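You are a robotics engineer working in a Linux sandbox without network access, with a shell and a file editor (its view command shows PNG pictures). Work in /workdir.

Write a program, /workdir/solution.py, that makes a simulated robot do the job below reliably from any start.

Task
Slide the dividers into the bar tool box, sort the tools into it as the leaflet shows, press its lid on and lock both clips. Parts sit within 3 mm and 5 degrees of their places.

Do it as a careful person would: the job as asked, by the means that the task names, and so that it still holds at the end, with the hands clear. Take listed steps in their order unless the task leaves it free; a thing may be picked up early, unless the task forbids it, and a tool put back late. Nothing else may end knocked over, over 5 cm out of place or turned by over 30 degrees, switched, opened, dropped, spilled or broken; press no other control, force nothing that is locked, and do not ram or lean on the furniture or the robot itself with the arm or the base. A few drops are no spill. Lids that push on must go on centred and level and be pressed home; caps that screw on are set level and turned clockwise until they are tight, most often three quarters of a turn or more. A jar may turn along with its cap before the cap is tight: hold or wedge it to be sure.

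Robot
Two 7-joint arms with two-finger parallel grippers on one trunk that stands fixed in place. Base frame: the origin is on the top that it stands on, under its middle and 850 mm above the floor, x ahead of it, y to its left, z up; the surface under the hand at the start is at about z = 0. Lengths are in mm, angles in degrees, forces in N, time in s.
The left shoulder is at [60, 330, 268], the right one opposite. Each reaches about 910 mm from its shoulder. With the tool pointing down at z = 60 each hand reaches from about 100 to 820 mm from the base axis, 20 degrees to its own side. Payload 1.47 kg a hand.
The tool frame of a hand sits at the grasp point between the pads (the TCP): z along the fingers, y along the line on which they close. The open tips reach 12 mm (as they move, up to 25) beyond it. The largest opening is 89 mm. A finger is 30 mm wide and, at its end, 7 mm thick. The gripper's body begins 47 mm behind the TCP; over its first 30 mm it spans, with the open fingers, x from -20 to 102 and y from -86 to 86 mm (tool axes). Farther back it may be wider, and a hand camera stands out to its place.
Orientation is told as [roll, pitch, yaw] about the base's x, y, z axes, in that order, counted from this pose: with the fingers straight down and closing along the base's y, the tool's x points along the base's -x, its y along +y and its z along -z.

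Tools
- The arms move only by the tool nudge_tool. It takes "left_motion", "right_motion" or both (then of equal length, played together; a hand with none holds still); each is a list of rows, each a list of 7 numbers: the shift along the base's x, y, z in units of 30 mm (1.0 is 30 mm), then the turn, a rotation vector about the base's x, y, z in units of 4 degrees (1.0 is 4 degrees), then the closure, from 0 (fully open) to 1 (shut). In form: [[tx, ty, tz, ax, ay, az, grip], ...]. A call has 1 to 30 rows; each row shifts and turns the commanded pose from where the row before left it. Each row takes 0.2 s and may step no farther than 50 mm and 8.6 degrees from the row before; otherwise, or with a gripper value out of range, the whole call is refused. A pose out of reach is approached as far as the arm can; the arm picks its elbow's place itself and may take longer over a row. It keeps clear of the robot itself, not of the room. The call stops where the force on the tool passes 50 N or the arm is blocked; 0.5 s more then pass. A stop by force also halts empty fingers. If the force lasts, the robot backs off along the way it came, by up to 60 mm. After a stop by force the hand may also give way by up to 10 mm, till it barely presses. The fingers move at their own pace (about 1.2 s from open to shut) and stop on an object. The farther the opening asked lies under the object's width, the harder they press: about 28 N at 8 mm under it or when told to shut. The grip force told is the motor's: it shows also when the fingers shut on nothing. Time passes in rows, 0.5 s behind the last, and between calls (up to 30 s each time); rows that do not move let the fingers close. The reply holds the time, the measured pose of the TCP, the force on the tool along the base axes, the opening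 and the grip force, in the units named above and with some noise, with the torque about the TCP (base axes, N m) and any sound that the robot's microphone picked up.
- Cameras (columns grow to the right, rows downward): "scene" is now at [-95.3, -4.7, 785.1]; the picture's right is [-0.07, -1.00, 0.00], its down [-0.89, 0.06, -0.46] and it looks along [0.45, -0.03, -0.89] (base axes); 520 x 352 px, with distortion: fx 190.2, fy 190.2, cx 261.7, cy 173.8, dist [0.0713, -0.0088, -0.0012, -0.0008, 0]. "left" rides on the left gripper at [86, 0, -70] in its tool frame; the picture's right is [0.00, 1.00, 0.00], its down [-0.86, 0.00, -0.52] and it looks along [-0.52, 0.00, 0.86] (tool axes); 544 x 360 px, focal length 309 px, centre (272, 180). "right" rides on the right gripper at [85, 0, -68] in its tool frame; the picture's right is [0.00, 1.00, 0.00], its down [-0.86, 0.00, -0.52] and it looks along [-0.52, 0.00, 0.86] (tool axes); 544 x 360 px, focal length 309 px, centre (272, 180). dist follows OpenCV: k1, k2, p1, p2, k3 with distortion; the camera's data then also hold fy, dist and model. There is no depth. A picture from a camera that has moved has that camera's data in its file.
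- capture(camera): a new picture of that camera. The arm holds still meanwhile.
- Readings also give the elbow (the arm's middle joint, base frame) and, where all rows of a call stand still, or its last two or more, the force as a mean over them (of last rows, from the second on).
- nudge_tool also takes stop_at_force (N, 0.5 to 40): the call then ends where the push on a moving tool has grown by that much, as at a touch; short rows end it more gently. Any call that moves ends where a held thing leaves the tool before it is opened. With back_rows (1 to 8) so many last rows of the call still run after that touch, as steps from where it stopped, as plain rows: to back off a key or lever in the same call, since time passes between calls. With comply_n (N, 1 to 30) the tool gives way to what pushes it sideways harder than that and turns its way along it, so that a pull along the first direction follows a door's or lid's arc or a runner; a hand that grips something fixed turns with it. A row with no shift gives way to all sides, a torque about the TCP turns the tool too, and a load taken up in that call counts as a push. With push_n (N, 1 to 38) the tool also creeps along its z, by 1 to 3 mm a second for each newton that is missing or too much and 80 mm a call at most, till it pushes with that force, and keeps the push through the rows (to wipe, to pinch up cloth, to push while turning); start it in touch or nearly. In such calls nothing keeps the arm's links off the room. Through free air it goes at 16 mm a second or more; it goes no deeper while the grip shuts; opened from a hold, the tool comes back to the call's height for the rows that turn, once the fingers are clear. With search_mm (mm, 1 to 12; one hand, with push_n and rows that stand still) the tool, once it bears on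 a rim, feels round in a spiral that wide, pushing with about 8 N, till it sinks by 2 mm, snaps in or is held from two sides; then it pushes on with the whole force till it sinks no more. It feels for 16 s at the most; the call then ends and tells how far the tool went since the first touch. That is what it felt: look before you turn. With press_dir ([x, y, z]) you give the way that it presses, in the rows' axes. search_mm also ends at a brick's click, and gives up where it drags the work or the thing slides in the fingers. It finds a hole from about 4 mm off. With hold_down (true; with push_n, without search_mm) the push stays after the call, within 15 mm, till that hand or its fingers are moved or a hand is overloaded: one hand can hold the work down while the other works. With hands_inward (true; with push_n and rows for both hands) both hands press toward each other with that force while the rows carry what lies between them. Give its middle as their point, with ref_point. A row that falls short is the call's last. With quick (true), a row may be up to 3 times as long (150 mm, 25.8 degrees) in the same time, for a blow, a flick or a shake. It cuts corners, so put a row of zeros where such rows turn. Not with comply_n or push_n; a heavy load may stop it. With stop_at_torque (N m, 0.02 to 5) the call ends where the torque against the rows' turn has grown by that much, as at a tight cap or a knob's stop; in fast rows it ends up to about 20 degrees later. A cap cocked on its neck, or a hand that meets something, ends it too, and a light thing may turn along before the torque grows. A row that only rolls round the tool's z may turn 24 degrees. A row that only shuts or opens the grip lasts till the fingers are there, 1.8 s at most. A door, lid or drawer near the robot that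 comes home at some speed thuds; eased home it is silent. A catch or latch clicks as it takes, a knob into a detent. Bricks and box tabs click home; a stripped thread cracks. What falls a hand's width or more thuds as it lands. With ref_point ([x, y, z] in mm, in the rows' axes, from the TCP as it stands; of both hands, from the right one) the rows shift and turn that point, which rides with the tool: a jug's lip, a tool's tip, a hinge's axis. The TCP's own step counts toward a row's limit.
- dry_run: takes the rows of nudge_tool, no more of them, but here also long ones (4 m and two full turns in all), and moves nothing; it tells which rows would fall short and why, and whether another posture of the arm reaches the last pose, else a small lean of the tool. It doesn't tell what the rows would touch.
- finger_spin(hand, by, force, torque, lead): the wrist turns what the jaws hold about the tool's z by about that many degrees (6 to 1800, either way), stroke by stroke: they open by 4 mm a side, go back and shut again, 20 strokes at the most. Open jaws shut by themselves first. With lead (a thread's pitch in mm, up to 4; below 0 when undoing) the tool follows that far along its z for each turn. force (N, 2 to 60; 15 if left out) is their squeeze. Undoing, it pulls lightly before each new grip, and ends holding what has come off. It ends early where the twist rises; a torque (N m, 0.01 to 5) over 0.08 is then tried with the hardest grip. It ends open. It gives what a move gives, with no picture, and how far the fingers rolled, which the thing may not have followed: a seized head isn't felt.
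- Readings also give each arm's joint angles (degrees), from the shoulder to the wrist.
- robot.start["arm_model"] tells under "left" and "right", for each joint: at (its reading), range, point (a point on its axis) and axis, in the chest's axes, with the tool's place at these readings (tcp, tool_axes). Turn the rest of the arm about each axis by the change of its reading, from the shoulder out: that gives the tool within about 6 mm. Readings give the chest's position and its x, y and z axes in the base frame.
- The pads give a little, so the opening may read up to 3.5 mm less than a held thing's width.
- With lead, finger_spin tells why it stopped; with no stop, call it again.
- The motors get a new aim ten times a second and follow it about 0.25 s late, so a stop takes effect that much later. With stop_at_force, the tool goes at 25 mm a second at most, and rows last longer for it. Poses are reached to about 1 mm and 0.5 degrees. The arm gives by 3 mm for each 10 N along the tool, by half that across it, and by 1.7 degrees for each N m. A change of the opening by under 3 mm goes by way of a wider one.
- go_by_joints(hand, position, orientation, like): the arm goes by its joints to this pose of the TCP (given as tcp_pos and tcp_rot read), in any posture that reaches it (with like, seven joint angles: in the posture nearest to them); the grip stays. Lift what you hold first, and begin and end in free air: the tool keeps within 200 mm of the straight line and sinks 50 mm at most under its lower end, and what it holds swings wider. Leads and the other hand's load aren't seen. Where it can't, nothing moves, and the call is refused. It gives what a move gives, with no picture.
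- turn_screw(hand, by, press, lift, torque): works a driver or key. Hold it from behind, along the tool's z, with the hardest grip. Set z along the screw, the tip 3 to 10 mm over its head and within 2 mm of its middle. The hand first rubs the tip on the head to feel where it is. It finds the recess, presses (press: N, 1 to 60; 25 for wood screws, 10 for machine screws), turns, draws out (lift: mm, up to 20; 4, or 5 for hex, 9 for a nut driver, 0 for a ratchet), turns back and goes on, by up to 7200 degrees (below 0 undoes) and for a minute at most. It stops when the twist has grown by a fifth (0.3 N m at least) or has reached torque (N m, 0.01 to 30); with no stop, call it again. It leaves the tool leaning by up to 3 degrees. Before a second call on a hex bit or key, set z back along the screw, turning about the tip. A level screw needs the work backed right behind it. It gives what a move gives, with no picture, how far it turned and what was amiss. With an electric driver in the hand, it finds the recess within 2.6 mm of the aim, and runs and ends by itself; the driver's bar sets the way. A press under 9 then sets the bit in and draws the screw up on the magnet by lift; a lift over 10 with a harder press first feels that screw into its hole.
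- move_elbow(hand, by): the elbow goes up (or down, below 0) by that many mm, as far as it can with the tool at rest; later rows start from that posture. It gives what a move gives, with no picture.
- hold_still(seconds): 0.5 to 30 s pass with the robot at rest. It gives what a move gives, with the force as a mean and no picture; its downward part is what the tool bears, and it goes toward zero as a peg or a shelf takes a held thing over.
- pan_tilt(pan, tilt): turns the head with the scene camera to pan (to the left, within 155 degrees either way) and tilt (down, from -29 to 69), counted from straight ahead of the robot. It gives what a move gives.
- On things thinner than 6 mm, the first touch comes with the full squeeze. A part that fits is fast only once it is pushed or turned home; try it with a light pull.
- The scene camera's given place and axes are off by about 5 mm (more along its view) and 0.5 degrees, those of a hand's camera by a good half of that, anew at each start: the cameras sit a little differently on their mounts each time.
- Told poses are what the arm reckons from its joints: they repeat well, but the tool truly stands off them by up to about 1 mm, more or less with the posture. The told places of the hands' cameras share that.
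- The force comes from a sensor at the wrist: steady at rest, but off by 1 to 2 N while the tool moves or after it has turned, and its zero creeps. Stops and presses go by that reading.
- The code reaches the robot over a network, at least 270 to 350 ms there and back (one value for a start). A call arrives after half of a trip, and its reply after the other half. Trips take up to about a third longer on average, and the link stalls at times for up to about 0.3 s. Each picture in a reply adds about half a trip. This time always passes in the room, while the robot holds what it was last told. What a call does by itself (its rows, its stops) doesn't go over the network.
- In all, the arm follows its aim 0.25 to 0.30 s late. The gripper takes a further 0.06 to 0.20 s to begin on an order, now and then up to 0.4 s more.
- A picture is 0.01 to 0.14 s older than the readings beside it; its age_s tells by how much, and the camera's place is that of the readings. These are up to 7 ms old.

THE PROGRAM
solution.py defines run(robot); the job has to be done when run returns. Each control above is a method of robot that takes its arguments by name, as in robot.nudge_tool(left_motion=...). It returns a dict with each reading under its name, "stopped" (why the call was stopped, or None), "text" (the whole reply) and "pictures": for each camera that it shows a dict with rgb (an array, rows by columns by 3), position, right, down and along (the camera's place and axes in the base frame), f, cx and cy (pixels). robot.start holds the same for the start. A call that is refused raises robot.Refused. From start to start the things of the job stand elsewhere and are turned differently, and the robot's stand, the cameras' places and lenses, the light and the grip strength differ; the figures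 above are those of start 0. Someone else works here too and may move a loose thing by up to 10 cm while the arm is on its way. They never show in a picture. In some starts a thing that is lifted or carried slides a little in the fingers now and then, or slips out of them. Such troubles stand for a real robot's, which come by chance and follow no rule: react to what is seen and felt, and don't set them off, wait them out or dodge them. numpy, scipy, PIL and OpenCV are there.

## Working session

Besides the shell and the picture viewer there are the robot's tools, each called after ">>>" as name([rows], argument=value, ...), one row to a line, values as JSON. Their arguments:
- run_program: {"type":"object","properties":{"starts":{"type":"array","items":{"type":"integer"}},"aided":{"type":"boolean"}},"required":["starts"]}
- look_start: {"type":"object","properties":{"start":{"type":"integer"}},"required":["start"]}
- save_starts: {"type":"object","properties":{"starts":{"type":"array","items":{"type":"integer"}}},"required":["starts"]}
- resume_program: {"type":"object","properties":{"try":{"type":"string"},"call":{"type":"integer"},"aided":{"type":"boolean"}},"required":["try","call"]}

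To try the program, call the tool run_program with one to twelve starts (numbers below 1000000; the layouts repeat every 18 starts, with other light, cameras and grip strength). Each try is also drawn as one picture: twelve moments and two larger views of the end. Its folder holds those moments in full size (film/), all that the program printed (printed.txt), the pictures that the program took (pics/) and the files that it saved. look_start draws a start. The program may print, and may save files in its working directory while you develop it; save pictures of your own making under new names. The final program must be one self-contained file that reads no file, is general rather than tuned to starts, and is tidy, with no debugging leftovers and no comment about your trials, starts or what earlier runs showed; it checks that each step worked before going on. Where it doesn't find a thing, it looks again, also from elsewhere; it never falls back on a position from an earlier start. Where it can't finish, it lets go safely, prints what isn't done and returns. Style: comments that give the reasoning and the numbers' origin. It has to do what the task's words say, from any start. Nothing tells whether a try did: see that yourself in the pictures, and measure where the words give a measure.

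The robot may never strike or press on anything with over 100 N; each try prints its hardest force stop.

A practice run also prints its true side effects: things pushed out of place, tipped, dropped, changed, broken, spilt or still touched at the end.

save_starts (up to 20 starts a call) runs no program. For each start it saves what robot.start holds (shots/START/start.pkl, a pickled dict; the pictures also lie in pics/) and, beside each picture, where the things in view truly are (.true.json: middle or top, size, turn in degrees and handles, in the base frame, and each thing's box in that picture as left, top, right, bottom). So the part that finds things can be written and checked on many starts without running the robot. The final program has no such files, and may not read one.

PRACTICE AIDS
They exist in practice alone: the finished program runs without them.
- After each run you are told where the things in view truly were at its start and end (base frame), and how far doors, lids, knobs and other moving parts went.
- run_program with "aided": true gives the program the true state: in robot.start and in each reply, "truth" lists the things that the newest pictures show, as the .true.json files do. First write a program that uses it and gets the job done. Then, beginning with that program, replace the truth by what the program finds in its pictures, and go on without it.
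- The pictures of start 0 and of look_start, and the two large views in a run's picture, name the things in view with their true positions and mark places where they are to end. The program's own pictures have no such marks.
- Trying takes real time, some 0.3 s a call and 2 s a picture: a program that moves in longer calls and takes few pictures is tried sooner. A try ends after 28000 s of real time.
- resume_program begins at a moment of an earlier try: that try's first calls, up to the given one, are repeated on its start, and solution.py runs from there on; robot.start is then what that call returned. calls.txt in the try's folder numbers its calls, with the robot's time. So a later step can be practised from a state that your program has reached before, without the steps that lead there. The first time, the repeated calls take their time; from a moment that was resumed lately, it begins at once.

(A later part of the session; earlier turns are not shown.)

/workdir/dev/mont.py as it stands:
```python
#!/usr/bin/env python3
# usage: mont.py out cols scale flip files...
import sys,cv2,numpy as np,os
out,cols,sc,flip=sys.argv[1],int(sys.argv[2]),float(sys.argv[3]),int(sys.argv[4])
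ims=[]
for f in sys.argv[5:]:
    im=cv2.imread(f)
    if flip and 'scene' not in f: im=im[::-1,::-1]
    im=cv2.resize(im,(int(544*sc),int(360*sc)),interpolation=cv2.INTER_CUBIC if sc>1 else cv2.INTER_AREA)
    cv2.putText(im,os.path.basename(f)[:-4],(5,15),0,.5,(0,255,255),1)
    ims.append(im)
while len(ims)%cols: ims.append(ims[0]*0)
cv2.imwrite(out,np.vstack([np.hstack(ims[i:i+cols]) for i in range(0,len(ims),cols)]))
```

View /tmp/a.png

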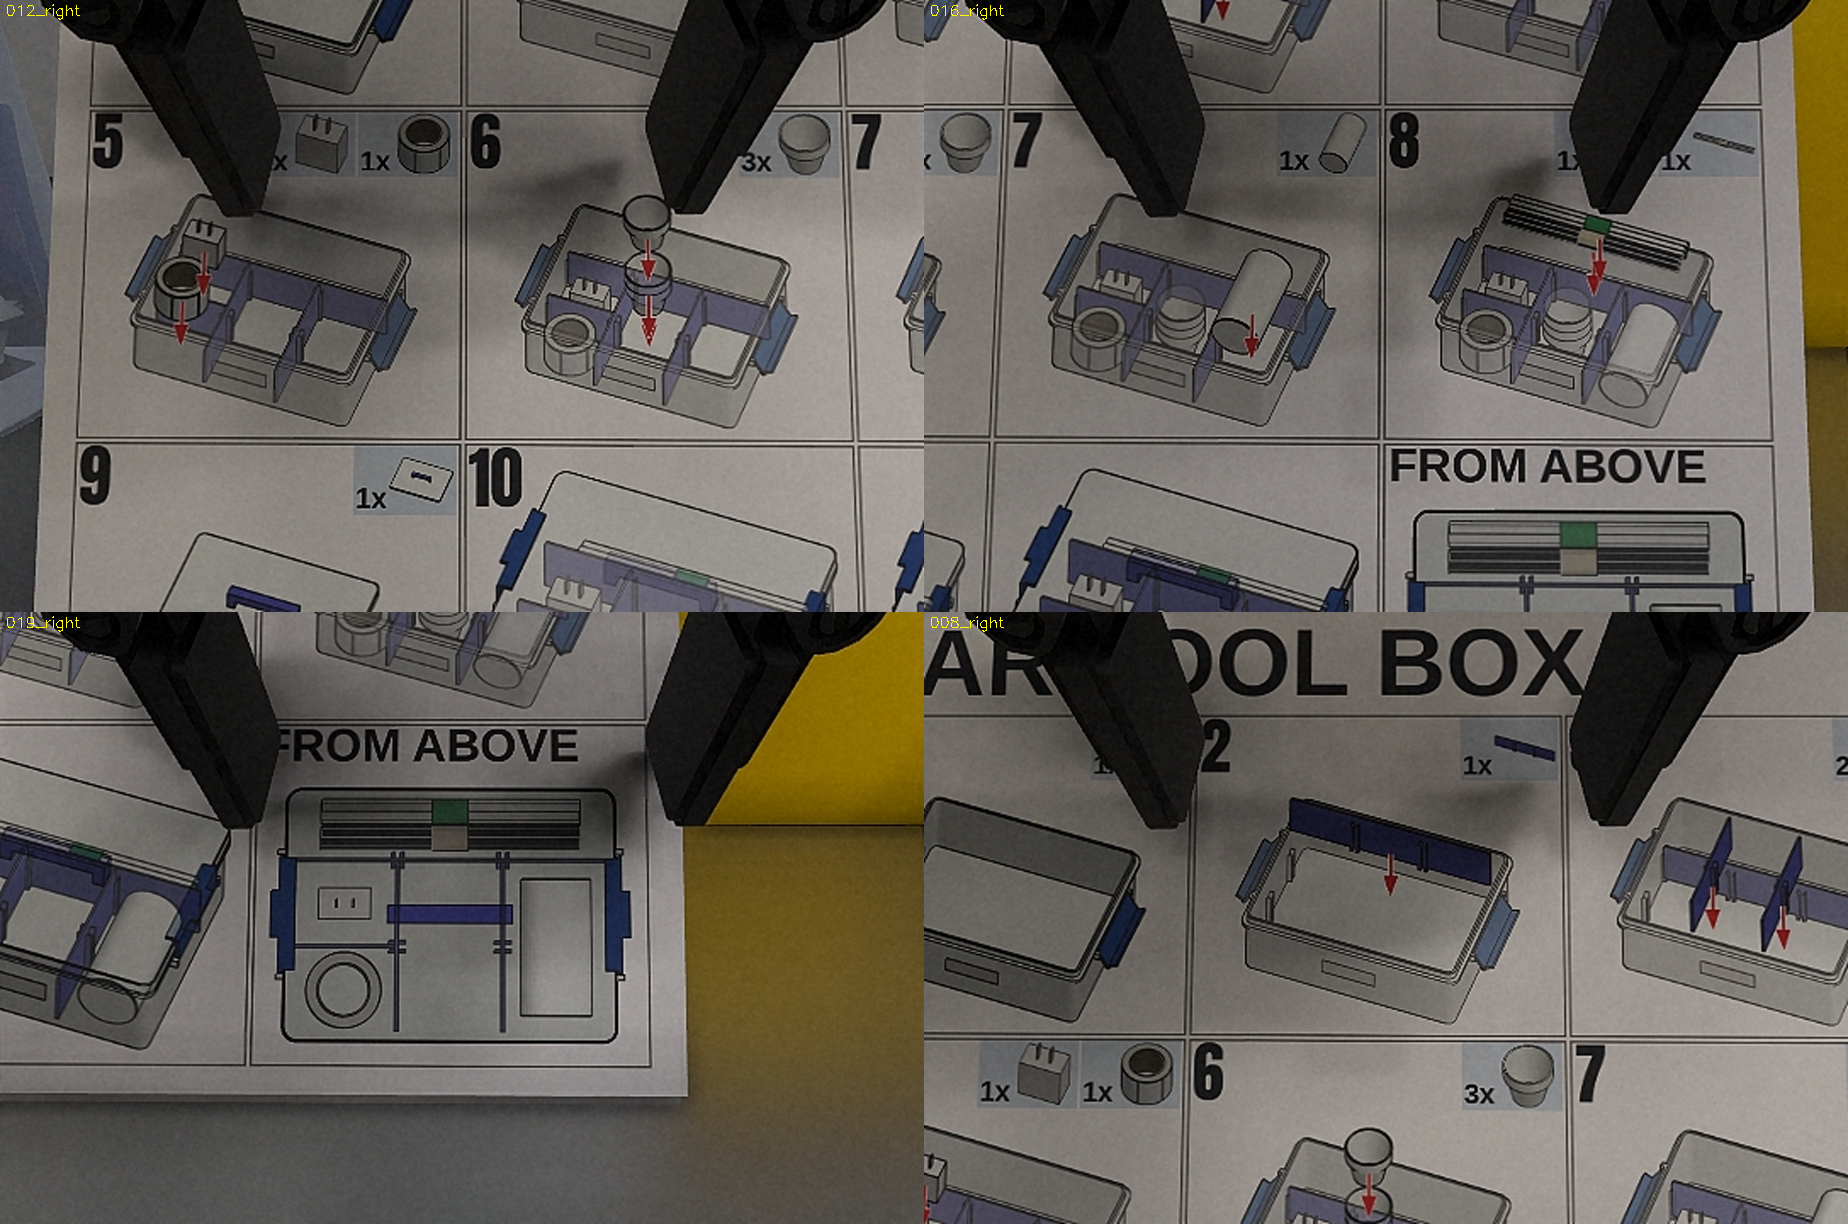

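View /tmp/b.png

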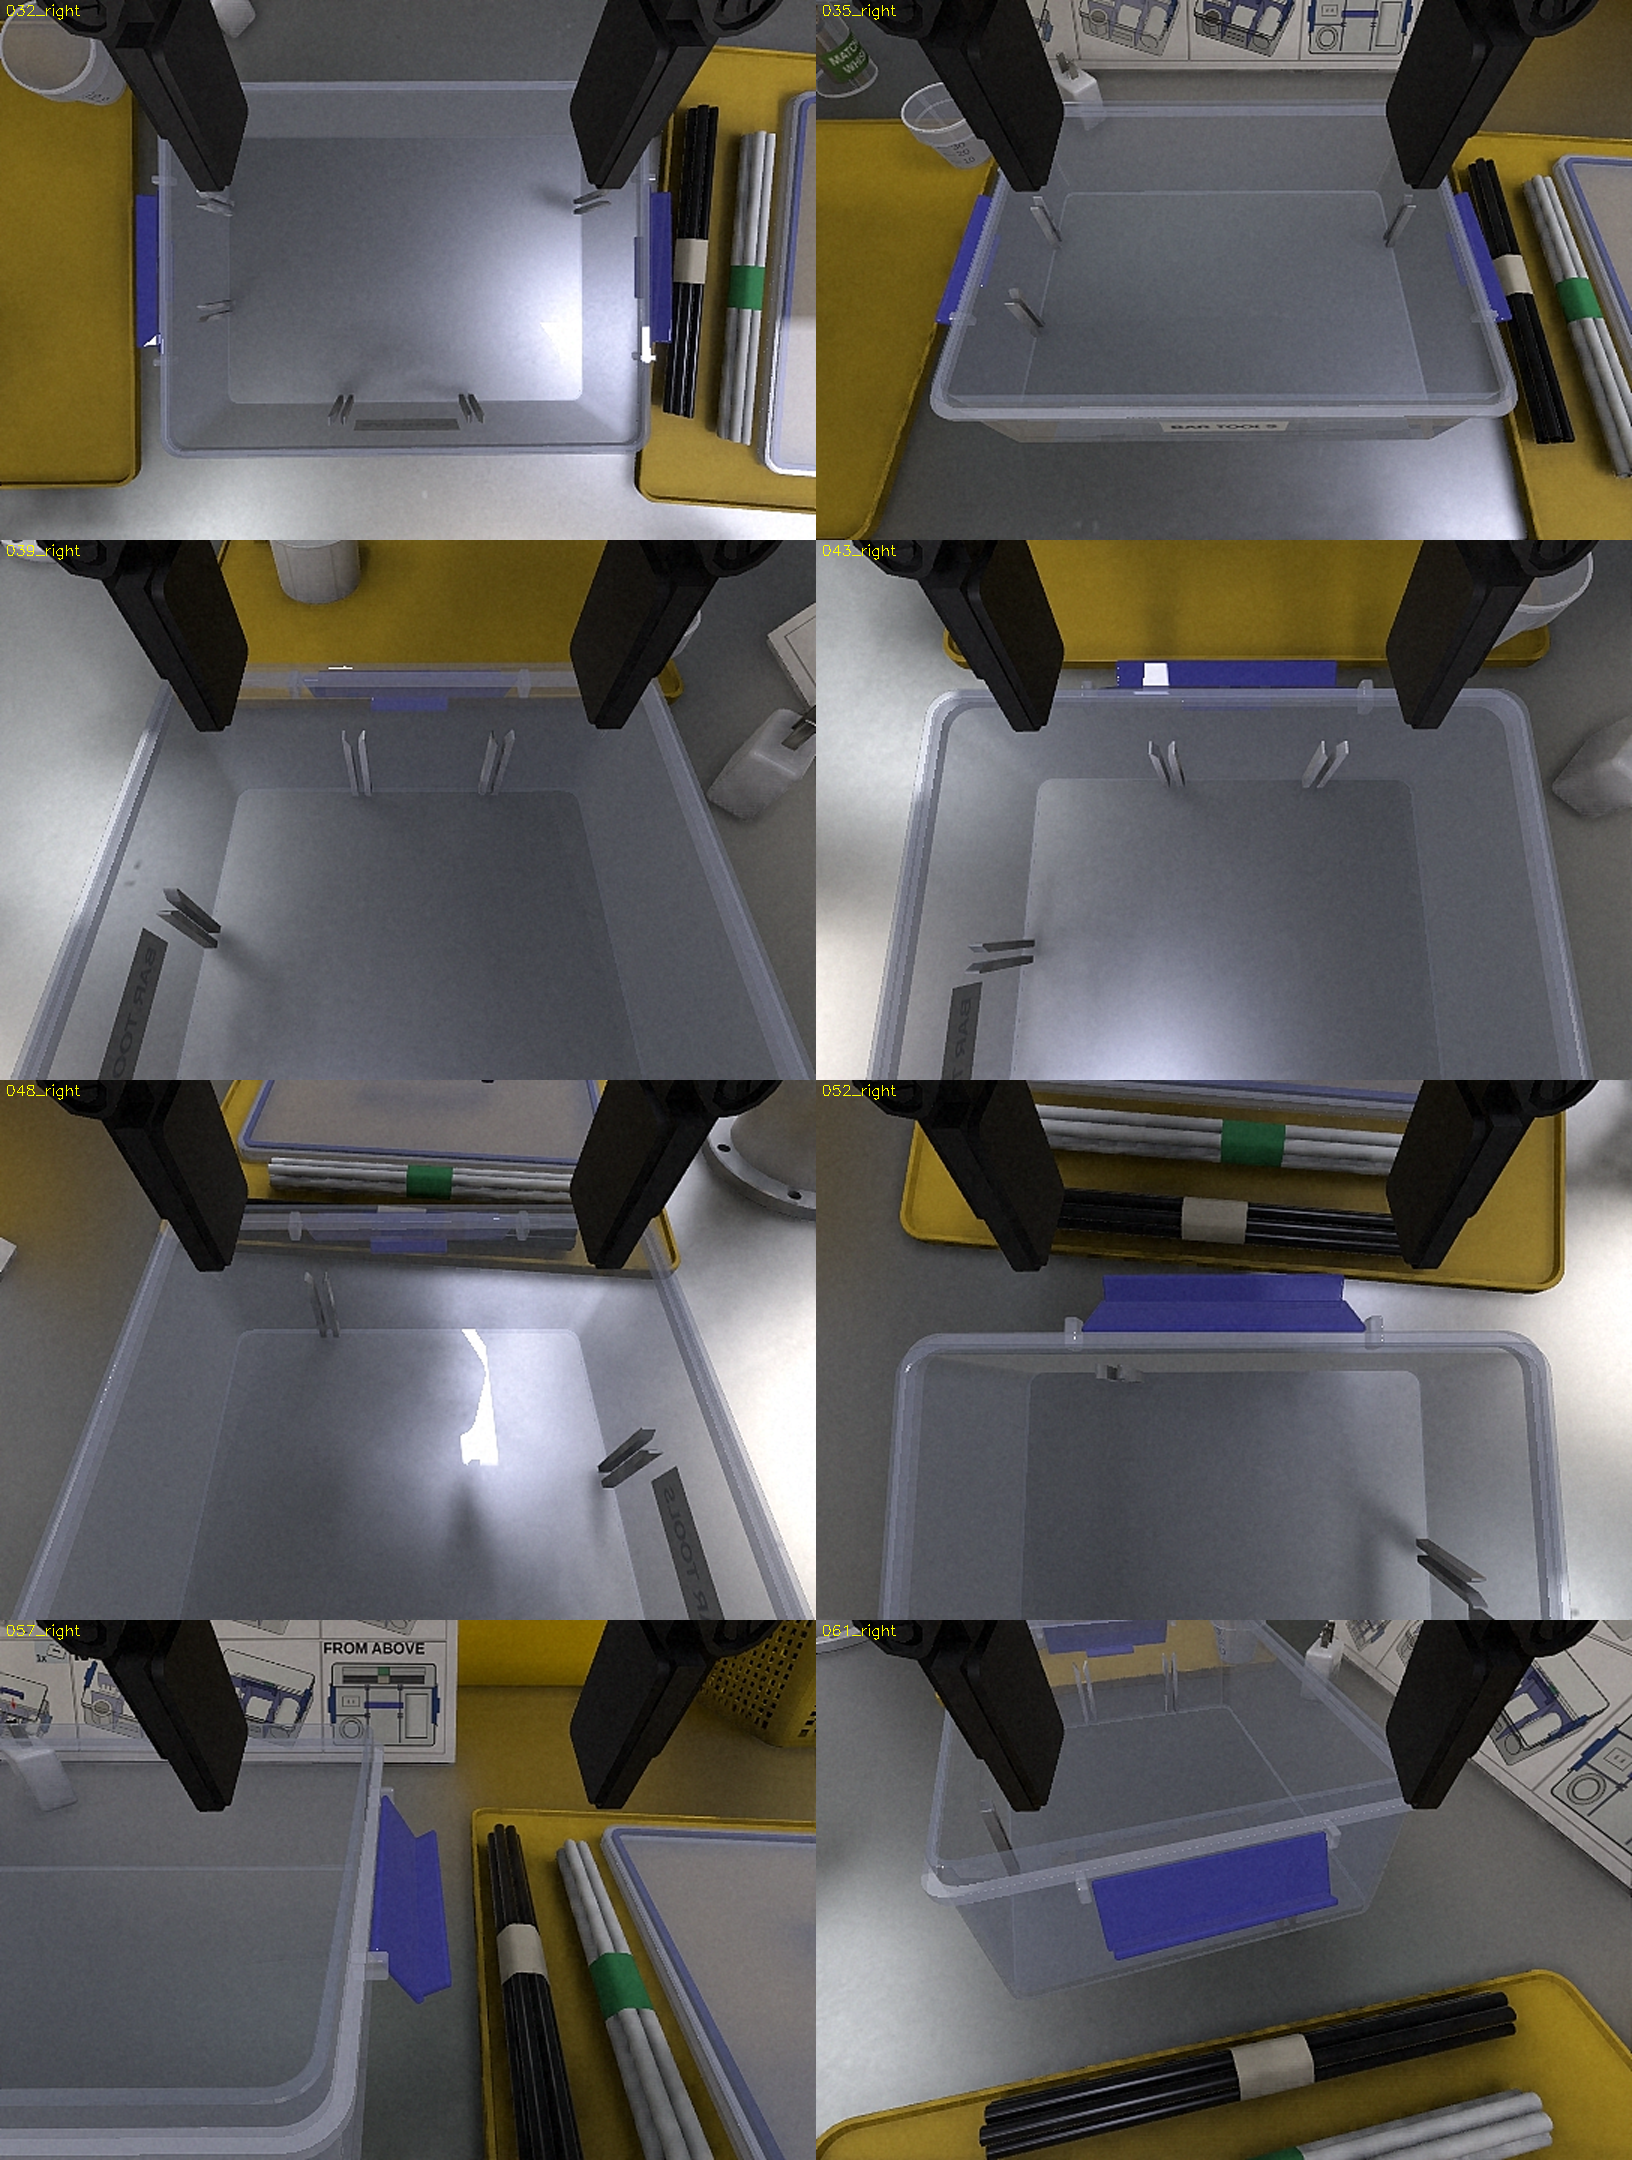

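```bash
cd /workdir/runs/004_start0/pics; F=($(ls *.png | tail -n +4)); /workdir/dev/mont.py /tmp/b.png 2 1.5 1 ${F[@]:15:7}; cut -c1-200 ../printed.txt | sed -n 9,22p | sed 's/F \[.*q//'
```

```text
31.6 right go [450 -66 250] -> [449.0, -65.4, 250.6] [0.0, -0.2, 0.2]  [61.4, -0.9, -27.0, 114.1, -0.5, 66.5, -145.6]
33.3 right go [370.  -66.  205.7] -> [371.1, -65.9, 205.8] [-0.4, 31.2, -0.4]  [60.5, 12.7, -32.1, 107.0, 20.3, 91.1, -157.2]
37.0 right go [279.4 -66.  201.1] -> [279.5, -65.5, 201.7] [0.2, -0.2, -0.1]  [67.4, -24.1, -15.9, 144.1, -7.5, 59.1, -123.3]
42.4 right go [333.    7.8 132.6] -> [333.3, 7.5, 132.7] [0.0, -0.1, 90.1]  [148.8, -59.8, -83.2, 127.5, -61.7, 76.9, -175.2]
46.6 right go [333.   70.2 109.2] -> [332.5, 49.8, 117.0] [-0.1, 17.2, 89.9]  [175.3, -65.8, -90.9, 105.7, -64.1, 99.8, -170.4]
51.8 right go [ 350 -100  200] -> [349.0, -99.8, 199.1] [0.0, 0.2, 0.2]  [122.6, -59.9, -65.7, 134.8, -52.2, 84.3, -98.2]
55.1 right go [ 333.  -137.8  132.6] -> [333.7, -138.0, 133.5] [-0.2, -0.3, -90.2]  [104.6, -44.9, -66.6, 148.5, -46.7, 63.1, -17.9]
58.9 right go [ 333.  -222.3  109.4] -> [333.0, -222.3, 109.5] [0.1, 25.1, -90.1]  [71.7, -72.0, -78.2, 162.5, -56.1, 56.7, -42.8]
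64.1 right go [ 350 -100  200] -> [349.9, -100.0, 200.1] [0.2, 0.1, 0.3]  [122.9, -61.0, -65.5, 134.8, -52.9, 84.9, -97.8]
65.6 right go [ 313.2 -204.   124. ] -> [312.6, -203.5, 122.5] [-0.1, -20.2, -0.1]  [89.2, -76.2, -59.4, 170.5, -78.2, 78.6, -95.4]
70.5 right go [ 333. -219.  134.] -> [329.2, -214.3, 132.3] [-1.1, -11.6, 72.3]  [100.8, -115.8, -65.9, 158.6, -79.7, 111.1, -175.6]
75.5 right go [ 400 -300  250] -> [400.4, -300.7, 250.1] [0.0, -0.1, 0.0]  [98.2, -78.6, -54.5, 131.8, -56.6, 106.9, -121.1]
77.9 right go [ 357.  -370.   205.7] -> [357.8, -369.4, 205.9] [-0.2, 30.7, 0.0]  [98.8, -77.4, -69.5, 119.7, -44.5, 122.1, -128.1]
82.8 right go [ 311.1 -402.1   96.5] -> [310.2, -402.9, 96.3] [0.1, -9.8, -69.9]  [56.4, -83.6, -68.1, 165.7, -76.3, 92.7, -67.1]
```

View /tmp/b.png

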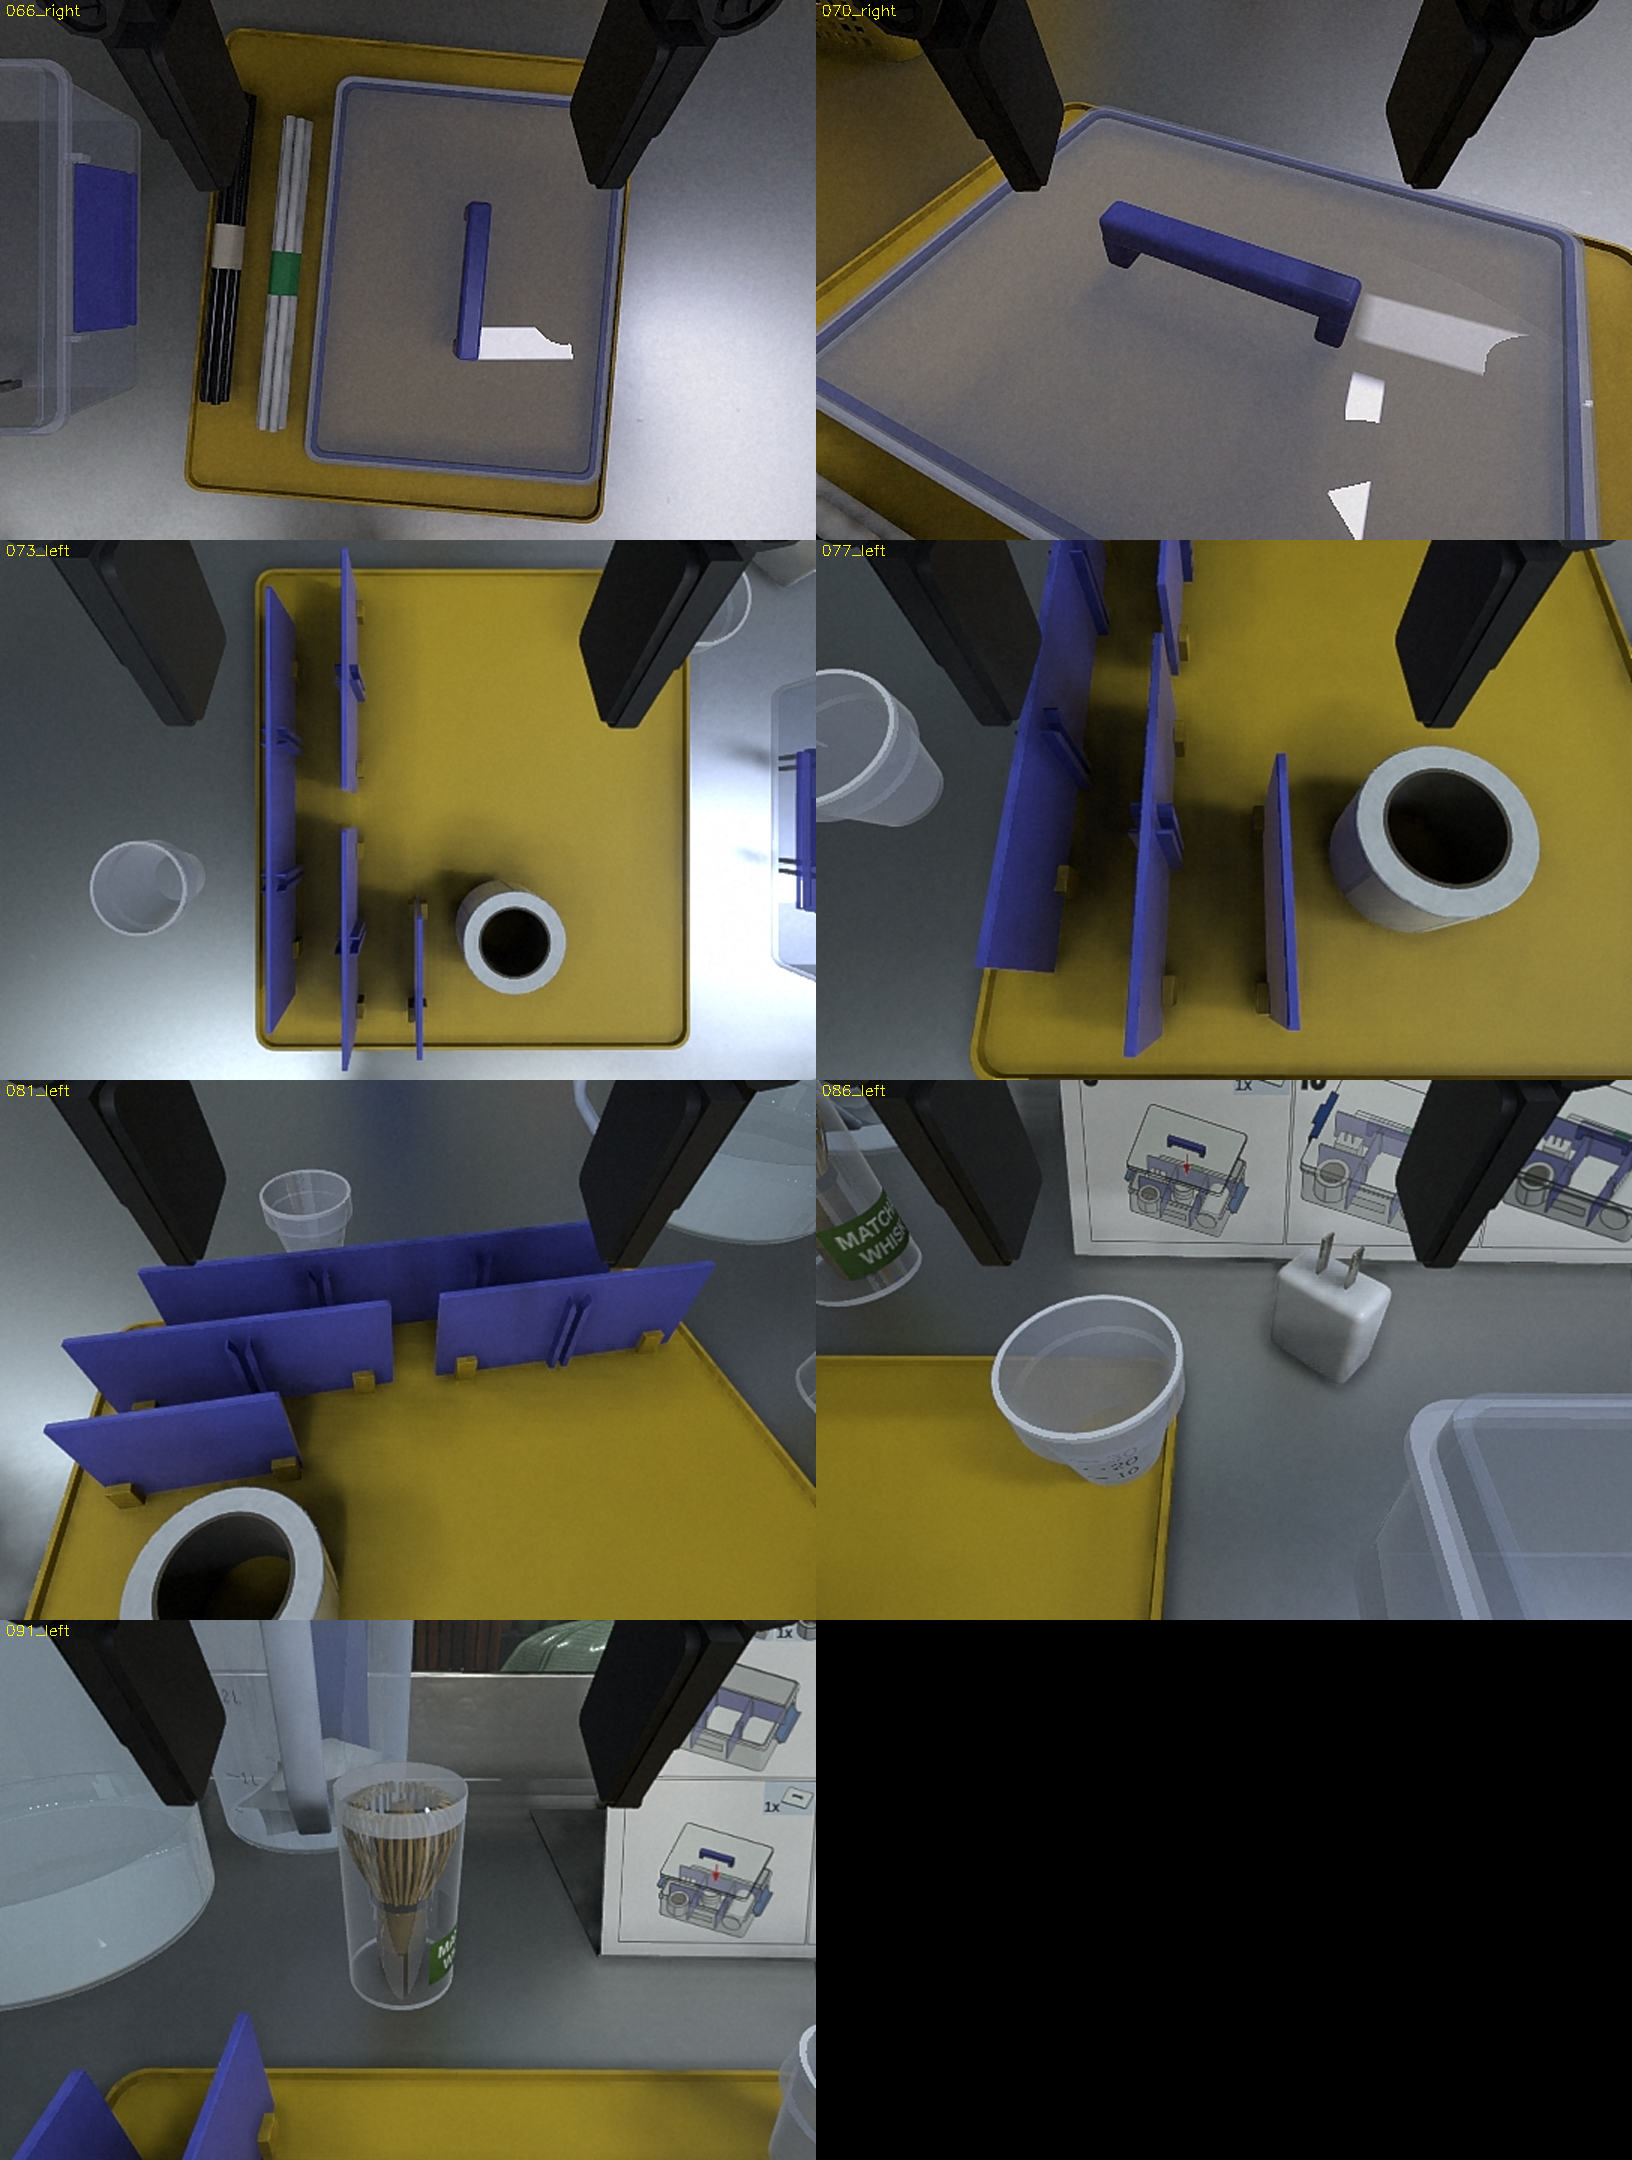

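```bash
cd /workdir/dev; pip list 2>/dev/null | head -30; which gcc cc g++; cat > /tmp/f.py <<'E'
import pickle,cv2,numpy as np
im=cv2.imread('/workdir/runs/004_start0/pics/019_right.png')[::-1,::-1]
c=im[55:280,135:395]
c=cv2.resize(c,None,fx=5,fy=5,interpolation=cv2.INTER_CUBIC)
c=np.clip(c*1.6,0,255).astype(np.uint8)
cv2.imwrite('/tmp/a.png',c)
from scipy.spatial.transform import Rotation as Rot
R0=np.diag([-1.,1,-1])
for s in range(18):
    d=pickle.load(open(f'/workdir/shots/{s}/start.pkl','rb'))
    o=[]
    for h in ['left','right']:
        p=d['pictures'][h]
        R=Rot.from_euler('xyz',d[h+'_tcp_rot'],degrees=True).as_matrix()@R0
        o+= [np.round(R.T@(p['position']-d[h+'_tcp_pos']),1),np.round(R.T@p['along'],3),p['f'],p['cx'],p['cy'],[k for k in p if k in('dist','fy')]]
    if s<5: print(s,*o)
E
python3 /tmp/f.py; cd ../shots; /workdir/dev/mont.py /tmp/b.png 4 0.75 0 {1,2,3,4,5,7,10,14}/pics/000_{left,right}.png
```

```text
0 [ 85.9  -1.  -69.6] [-0.517  0.001  0.856] 308.9 272.0 180.0 [] [ 84.9   1.8 -68.4] [-0.516  0.     0.856] 308.9 272.0 180.0 []
1 [ 86.5  -0.4 -69.7] [-0.518  0.     0.856] 308.9 272.0 180.0 [] [ 84.9   0.4 -70.3] [-0.517 -0.     0.856] 308.9 272.0 180.0 []
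2 [ 85.8  -0.4 -69.6] [-0.516 -0.001  0.857] 308.9 272.0 180.0 [] [ 86.3   1.  -70.4] [-0.516 -0.001  0.857] 308.9 272.0 180.0 []
3 [ 86.2  -1.  -69.7] [-0.517  0.001  0.856] 308.9 272.0 180.0 [] [ 85.4   1.  -70.5] [-0.518  0.001  0.856] 308.9 272.0 180.0 []
4 [ 86.6  -0.7 -69.6] [-0.517  0.001  0.856] 308.9 272.0 180.0 [] [ 85.3   0.8 -70.2] [-0.518  0.001  0.856] 308.9 272.0 180.0 []which: no gcc in (/usr/local/sbin:/usr/local/bin:/usr/sbin:/usr/bin:/sbin:/bin)
which: no cc in (/usr/local/sbin:/usr/local/bin:/usr/sbin:/usr/bin:/sbin:/bin)
which: no g++ in (/usr/local/sbin:/usr/local/bin:/usr/sbin:/usr/bin:/sbin:/bin)
```

View /tmp/a.png

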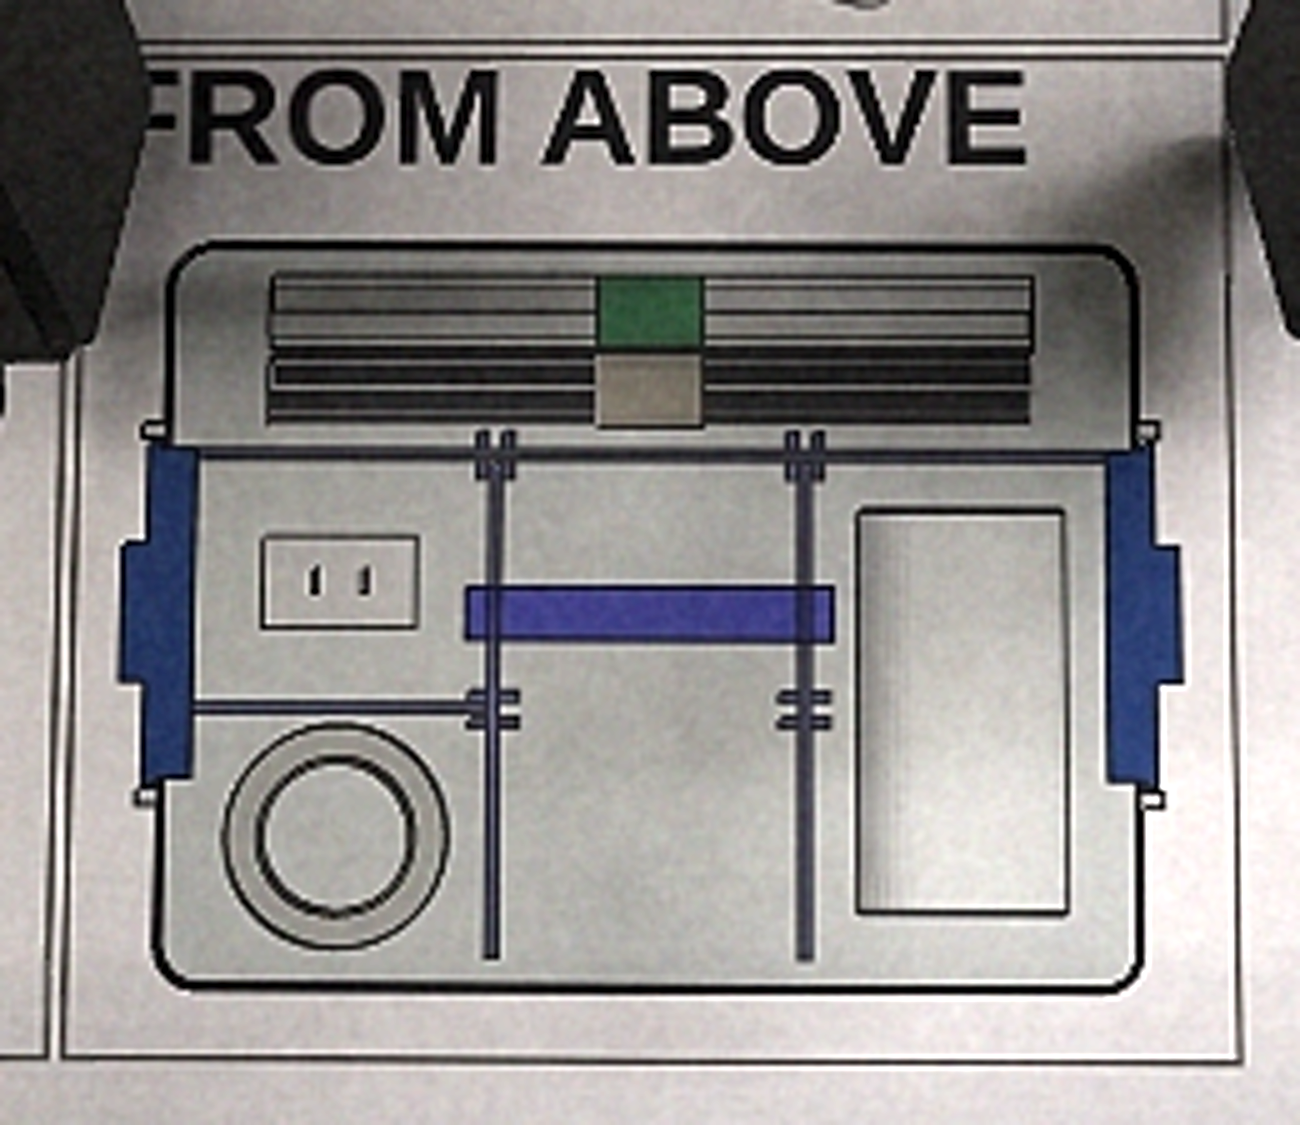

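View /tmp/b.png

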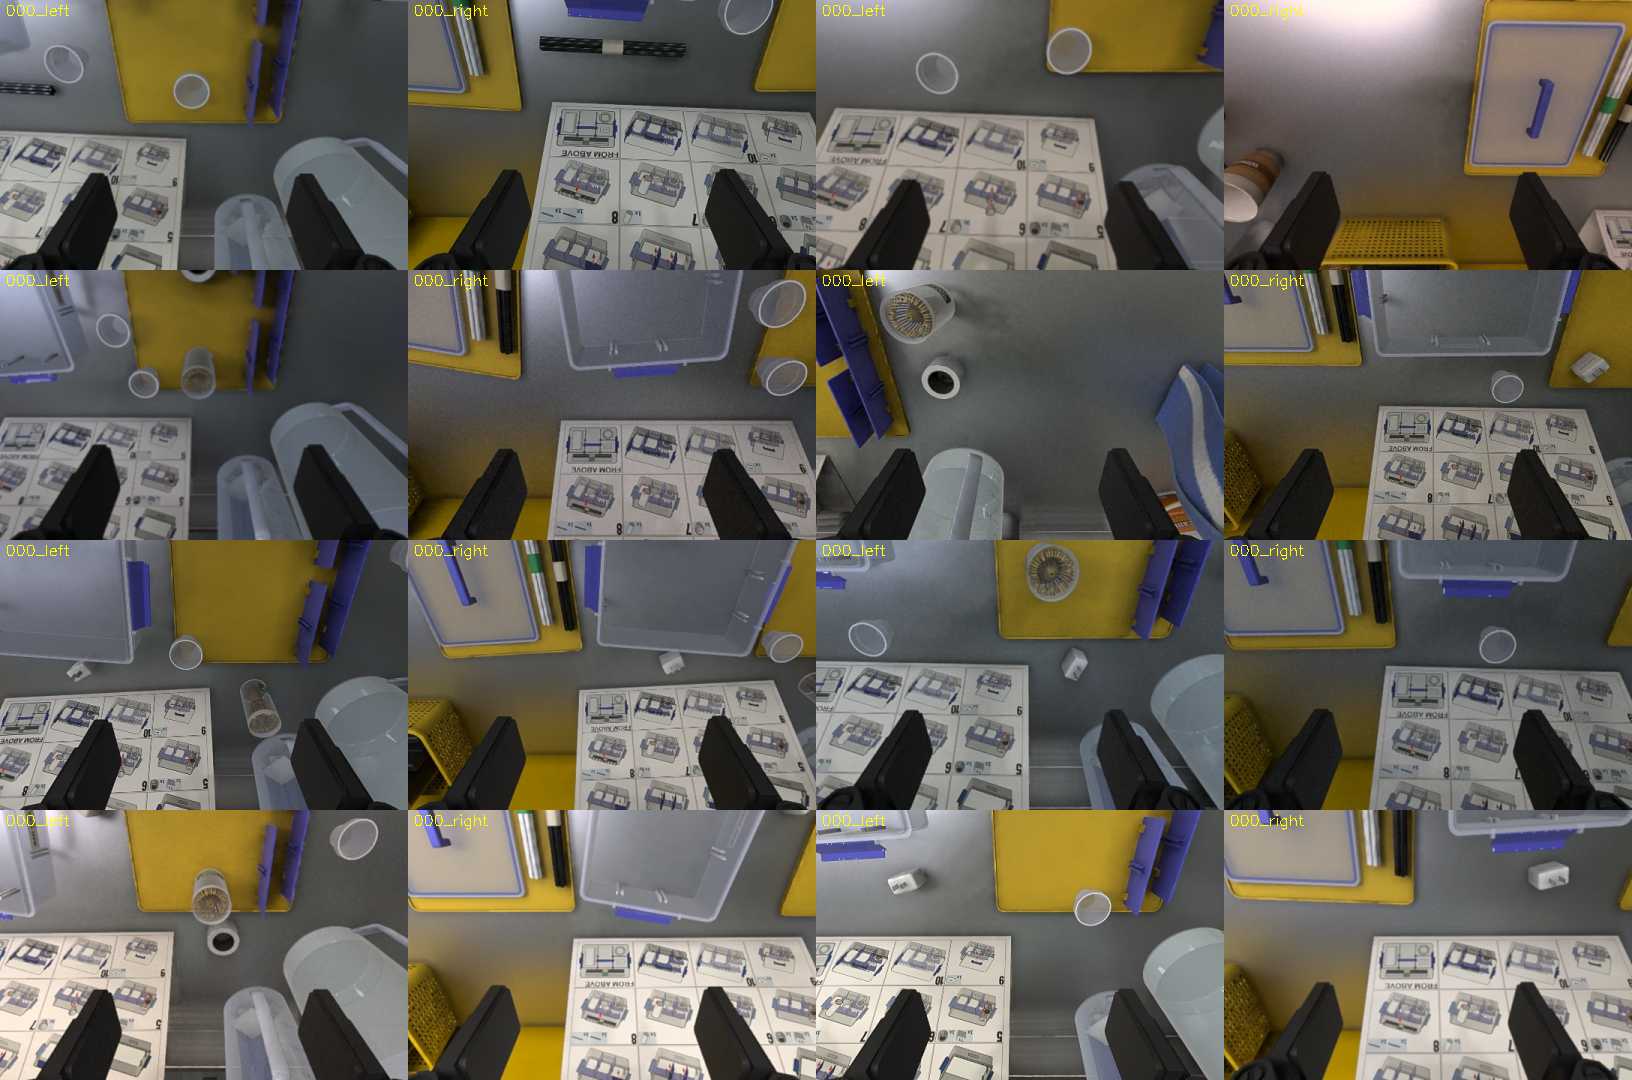

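```bash
cd /workdir/dev
cat > kin0.py <<'E'
def axis_rot(w,a):
    K=np.array([[0,-w[2],w[1]],[w[2],0,-w[0]],[-w[1],w[0],0]])
    a=np.radians(np.asarray(a,float))[...,None,None]
    return np.eye(3)+np.sin(a)*K+(1-np.cos(a))*(K@K)
def zero_model(m,chest):
    P=np.array(m['point'])+chest; A=np.array(m['axis']); A/=np.linalg.norm(A,axis=1)[:,None]
    tcp=np.array(m['tcp'])+chest; T=np.array(m['tool_axes']).T
    for i in range(6,-1,-1):
        R=axis_rot(A[i],-m['at'][i])
        P[i+1:]=(P[i+1:]-P[i])@R.T+P[i]; A[i+1:]=A[i+1:]@R.T; tcp=R@(tcp-P[i])+P[i]; T=R@T
    return P,A,tcp,T
E
cat > /tmp/k.py <<'E'
exec(open('/workdir/dev/base0.py').read()); exec(open('/workdir/dev/kin0.py').read())
np.set_printoptions(precision=2,suppress=True,linewidth=200)
for s in [0,4]:
  d=pickle.load(open(f'/workdir/shots/{s}/start.pkl','rb'))
  for h in ['left','right']:
    P,A,t,T=zero_model(d['arm_model'][h],np.array([0,0,268.]))
    print(h,P.ravel(),'\n',A.ravel(),t,T.ravel())
for s in range(18):
  d=pickle.load(open(f'/workdir/shots/{s}/start.pkl','rb')); print(s,d['left_joint angles'],d['right_joint angles'],d['left_tcp_rot'],d['right_tcp_rot'])
E
python3 /tmp/k.py
```

```text
left [  60.    330.    268.     60.    330.    268.     60.02  330.06  561.06  112.53  330.01  561.04   35.04  330.05  903.52   35.04  330.05  903.52  -40.94  329.94 1000.56] 
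 [ 0.  0. -1. -0.  1.  0.  0.  0. -1. -0.  1. -0.  0. -0. -1. -0.  1. -0.  0. -0. -1.] [ -40.93  329.92 1150.36] [-1.  0. -0. -0. -1.  0. -0.  0.  1.]
right [  60.   -330.    268.     60.   -330.    268.     60.04 -329.95  561.08  112.52 -329.95  561.04   35.03 -329.99  903.54   35.03 -329.99  903.54  -41.02 -330.04 1000.58] 
 [ 0.  0.  1.  0.  1.  0.  0.  0.  1.  0.  1.  0.  0.  0.  1.  0.  1.  0.  0. -0.  1.] [ -41.09 -330.08 1150.38] [-1. -0.  0.  0. -1. -0.  0. -0.  1.]
left [  60.    330.    268.     60.    330.    268.     60.02  330.05  561.06  112.53  329.94  561.06   35.03  330.03  903.61   35.03  330.03  903.61  -40.89  329.99 1000.68] 
 [ 0.  0. -1.  0.  1.  0.  0.  0. -1.  0.  1. -0. -0. -0. -1.  0.  1. -0. -0. -0. -1.] [ -40.87  329.93 1150.48] [-1. -0.  0.  0. -1.  0.  0.  0.  1.]
right [  60.   -330.    268.     60.   -330.    268.     60.01 -330.03  561.07  112.5  -329.97  561.07   35.03 -330.01  903.66   35.03 -330.01  903.66  -40.92 -330.   1000.71] 
 [ 0.  0.  1. -0.  1.  0.  0. -0.  1. -0.  1. -0.  0.  0.  1. -0.  1. -0.  0.  0.  1.] [ -40.88 -329.99 1150.51] [-1.  0.  0. -0. -1.  0.  0.  0.  1.]
0 [61.2, -25.0, -22.7, 118.3, -9.4, 85.1, -138.7] [53.6, -9.7, -24.6, 119.1, -4.3, 69.7, -149.2] [-0.1, 0.0, 0.1] [0.1, -0.1, -0.1]
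1 [80.7, -48.2, -45.8, 127.6, -32.4, 90.1, -133.9] [30.4, -4.4, 0.1, 113.3, 0.0, 71.1, -149.4] [0.0, -0.2, 0.0] [0.0, 0.0, 0.0]
2 [21.3, 16.9, 19.1, 88.0, -5.6, 76.1, -139.0] [-74.8, -15.5, 10.8, 121.4, 3.0, 73.9, 114.8] [0.0, 0.0, 0.0] [0.0, 0.0, 0.0]
3 [62.0, -26.2, -23.3, 116.9, -10.0, 87.6, -138.6] [65.3, -27.0, -38.7, 127.5, -16.7, 74.9, -145.5] [0.0, 0.0, 0.0] [0.3, 0.2, -0.3]
4 [-60.2, -15.2, 5.9, 121.7, 1.6, 73.5, 125.0] [37.1, -11.9, 1.5, 111.4, 0.3, 80.5, -141.4] [0.0, 0.0, 0.0] [0.0, 0.0, 0.0]
5 [37.2, -11.6, 1.6, 114.2, 0.3, 77.3, -141.3] [83.8, -51.9, -42.9, 121.1, -32.9, 100.1, -132.3] [0.0, 0.0, 0.0] [0.0, 0.0, -0.2]
6 [62.6, -36.7, -25.1, 125.6, -14.6, 88.3, -137.6] [47.3, -17.3, -9.9, 114.3, -3.0, 82.8, -141.7] [-0.2, -0.1, 0.0] [-0.1, 0.0, -0.1]
7 [40.2, -11.6, -13.1, 118.0, -2.7, 73.3, -151.9] [81.5, -27.5, -49.0, 122.2, -20.9, 77.5, -139.4] [0.0, 0.0, 0.0] [0.0, 0.0, 0.0]
8 [66.5, -42.2, -36.0, 121.5, -23.4, 94.3, -143.7] [37.9, -12.4, 0.5, 111.5, 0.1, 80.9, -141.6] [0.0, 0.0, 0.0] [-0.1, 0.1, -0.1]
9 [45.7, -29.5, -36.5, 127.0, -17.4, 78.1, -163.4] [37.6, -7.3, 3.8, 111.6, 0.5, 75.7, -138.7] [0.0, 0.0, 0.0] [-0.1, 0.0, 0.0]
10 [57.7, -24.5, -20.3, 120.8, -8.3, 82.5, -139.7] [61.0, -42.6, -36.1, 131.5, -23.5, 85.5, -145.2] [0.0, 0.0, 0.0] [0.1, 0.0, -0.1]
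11 [38.5, -18.6, -15.5, 126.0, -5.1, 72.0, -154.6] [82.7, -23.3, -51.7, 125.1, -19.3, 70.9, -140.0] [0.0, 0.0, 0.0] [0.0, 0.0, -0.1]
12 [62.5, -28.7, -24.5, 123.2, -11.6, 83.4, -138.0] [86.9, -40.9, -57.0, 121.9, -33.6, 84.4, -138.8] [0.0, 0.0, 0.0] [-0.1, -0.1, 0.1]
13 [37.5, -23.1, -16.4, 126.9, -6.6, 75.5, -156.0] [54.3, -21.9, -17.5, 124.9, -6.6, 76.2, -140.5] [0.0, 0.0, 0.0] [0.0, 0.0, 0.0]
14 [38.1, -17.3, -2.2, 120.8, -0.7, 76.5, -143.9] [75.0, -40.7, -45.9, 131.4, -28.4, 80.7, -138.1] [0.1, 0.0, -0.1] [0.0, 0.0, 0.0]
15 [61.4, -26.7, -23.9, 125.4, -10.7, 79.5, -138.2] [62.5, -21.5, -23.4, 119.9, -8.4, 80.2, -137.8] [0.0, 0.0, 0.0] [0.0, 0.1, -0.2]
16 [65.6, -27.9, -48.0, 115.2, -20.5, 84.8, -157.0] [53.1, -9.4, -24.2, 120.6, -4.1, 68.0, -149.3] [0.1, 0.1, -0.1] [0.0, 0.0, 0.0]
17 [49.2, -15.1, -23.0, 123.7, -6.2, 70.3, -151.0] [61.3, -27.2, -23.0, 119.3, -10.3, 86.1, -138.7] [0.0, 0.0, 0.0] [0.0, 0.0, 0.0]
```

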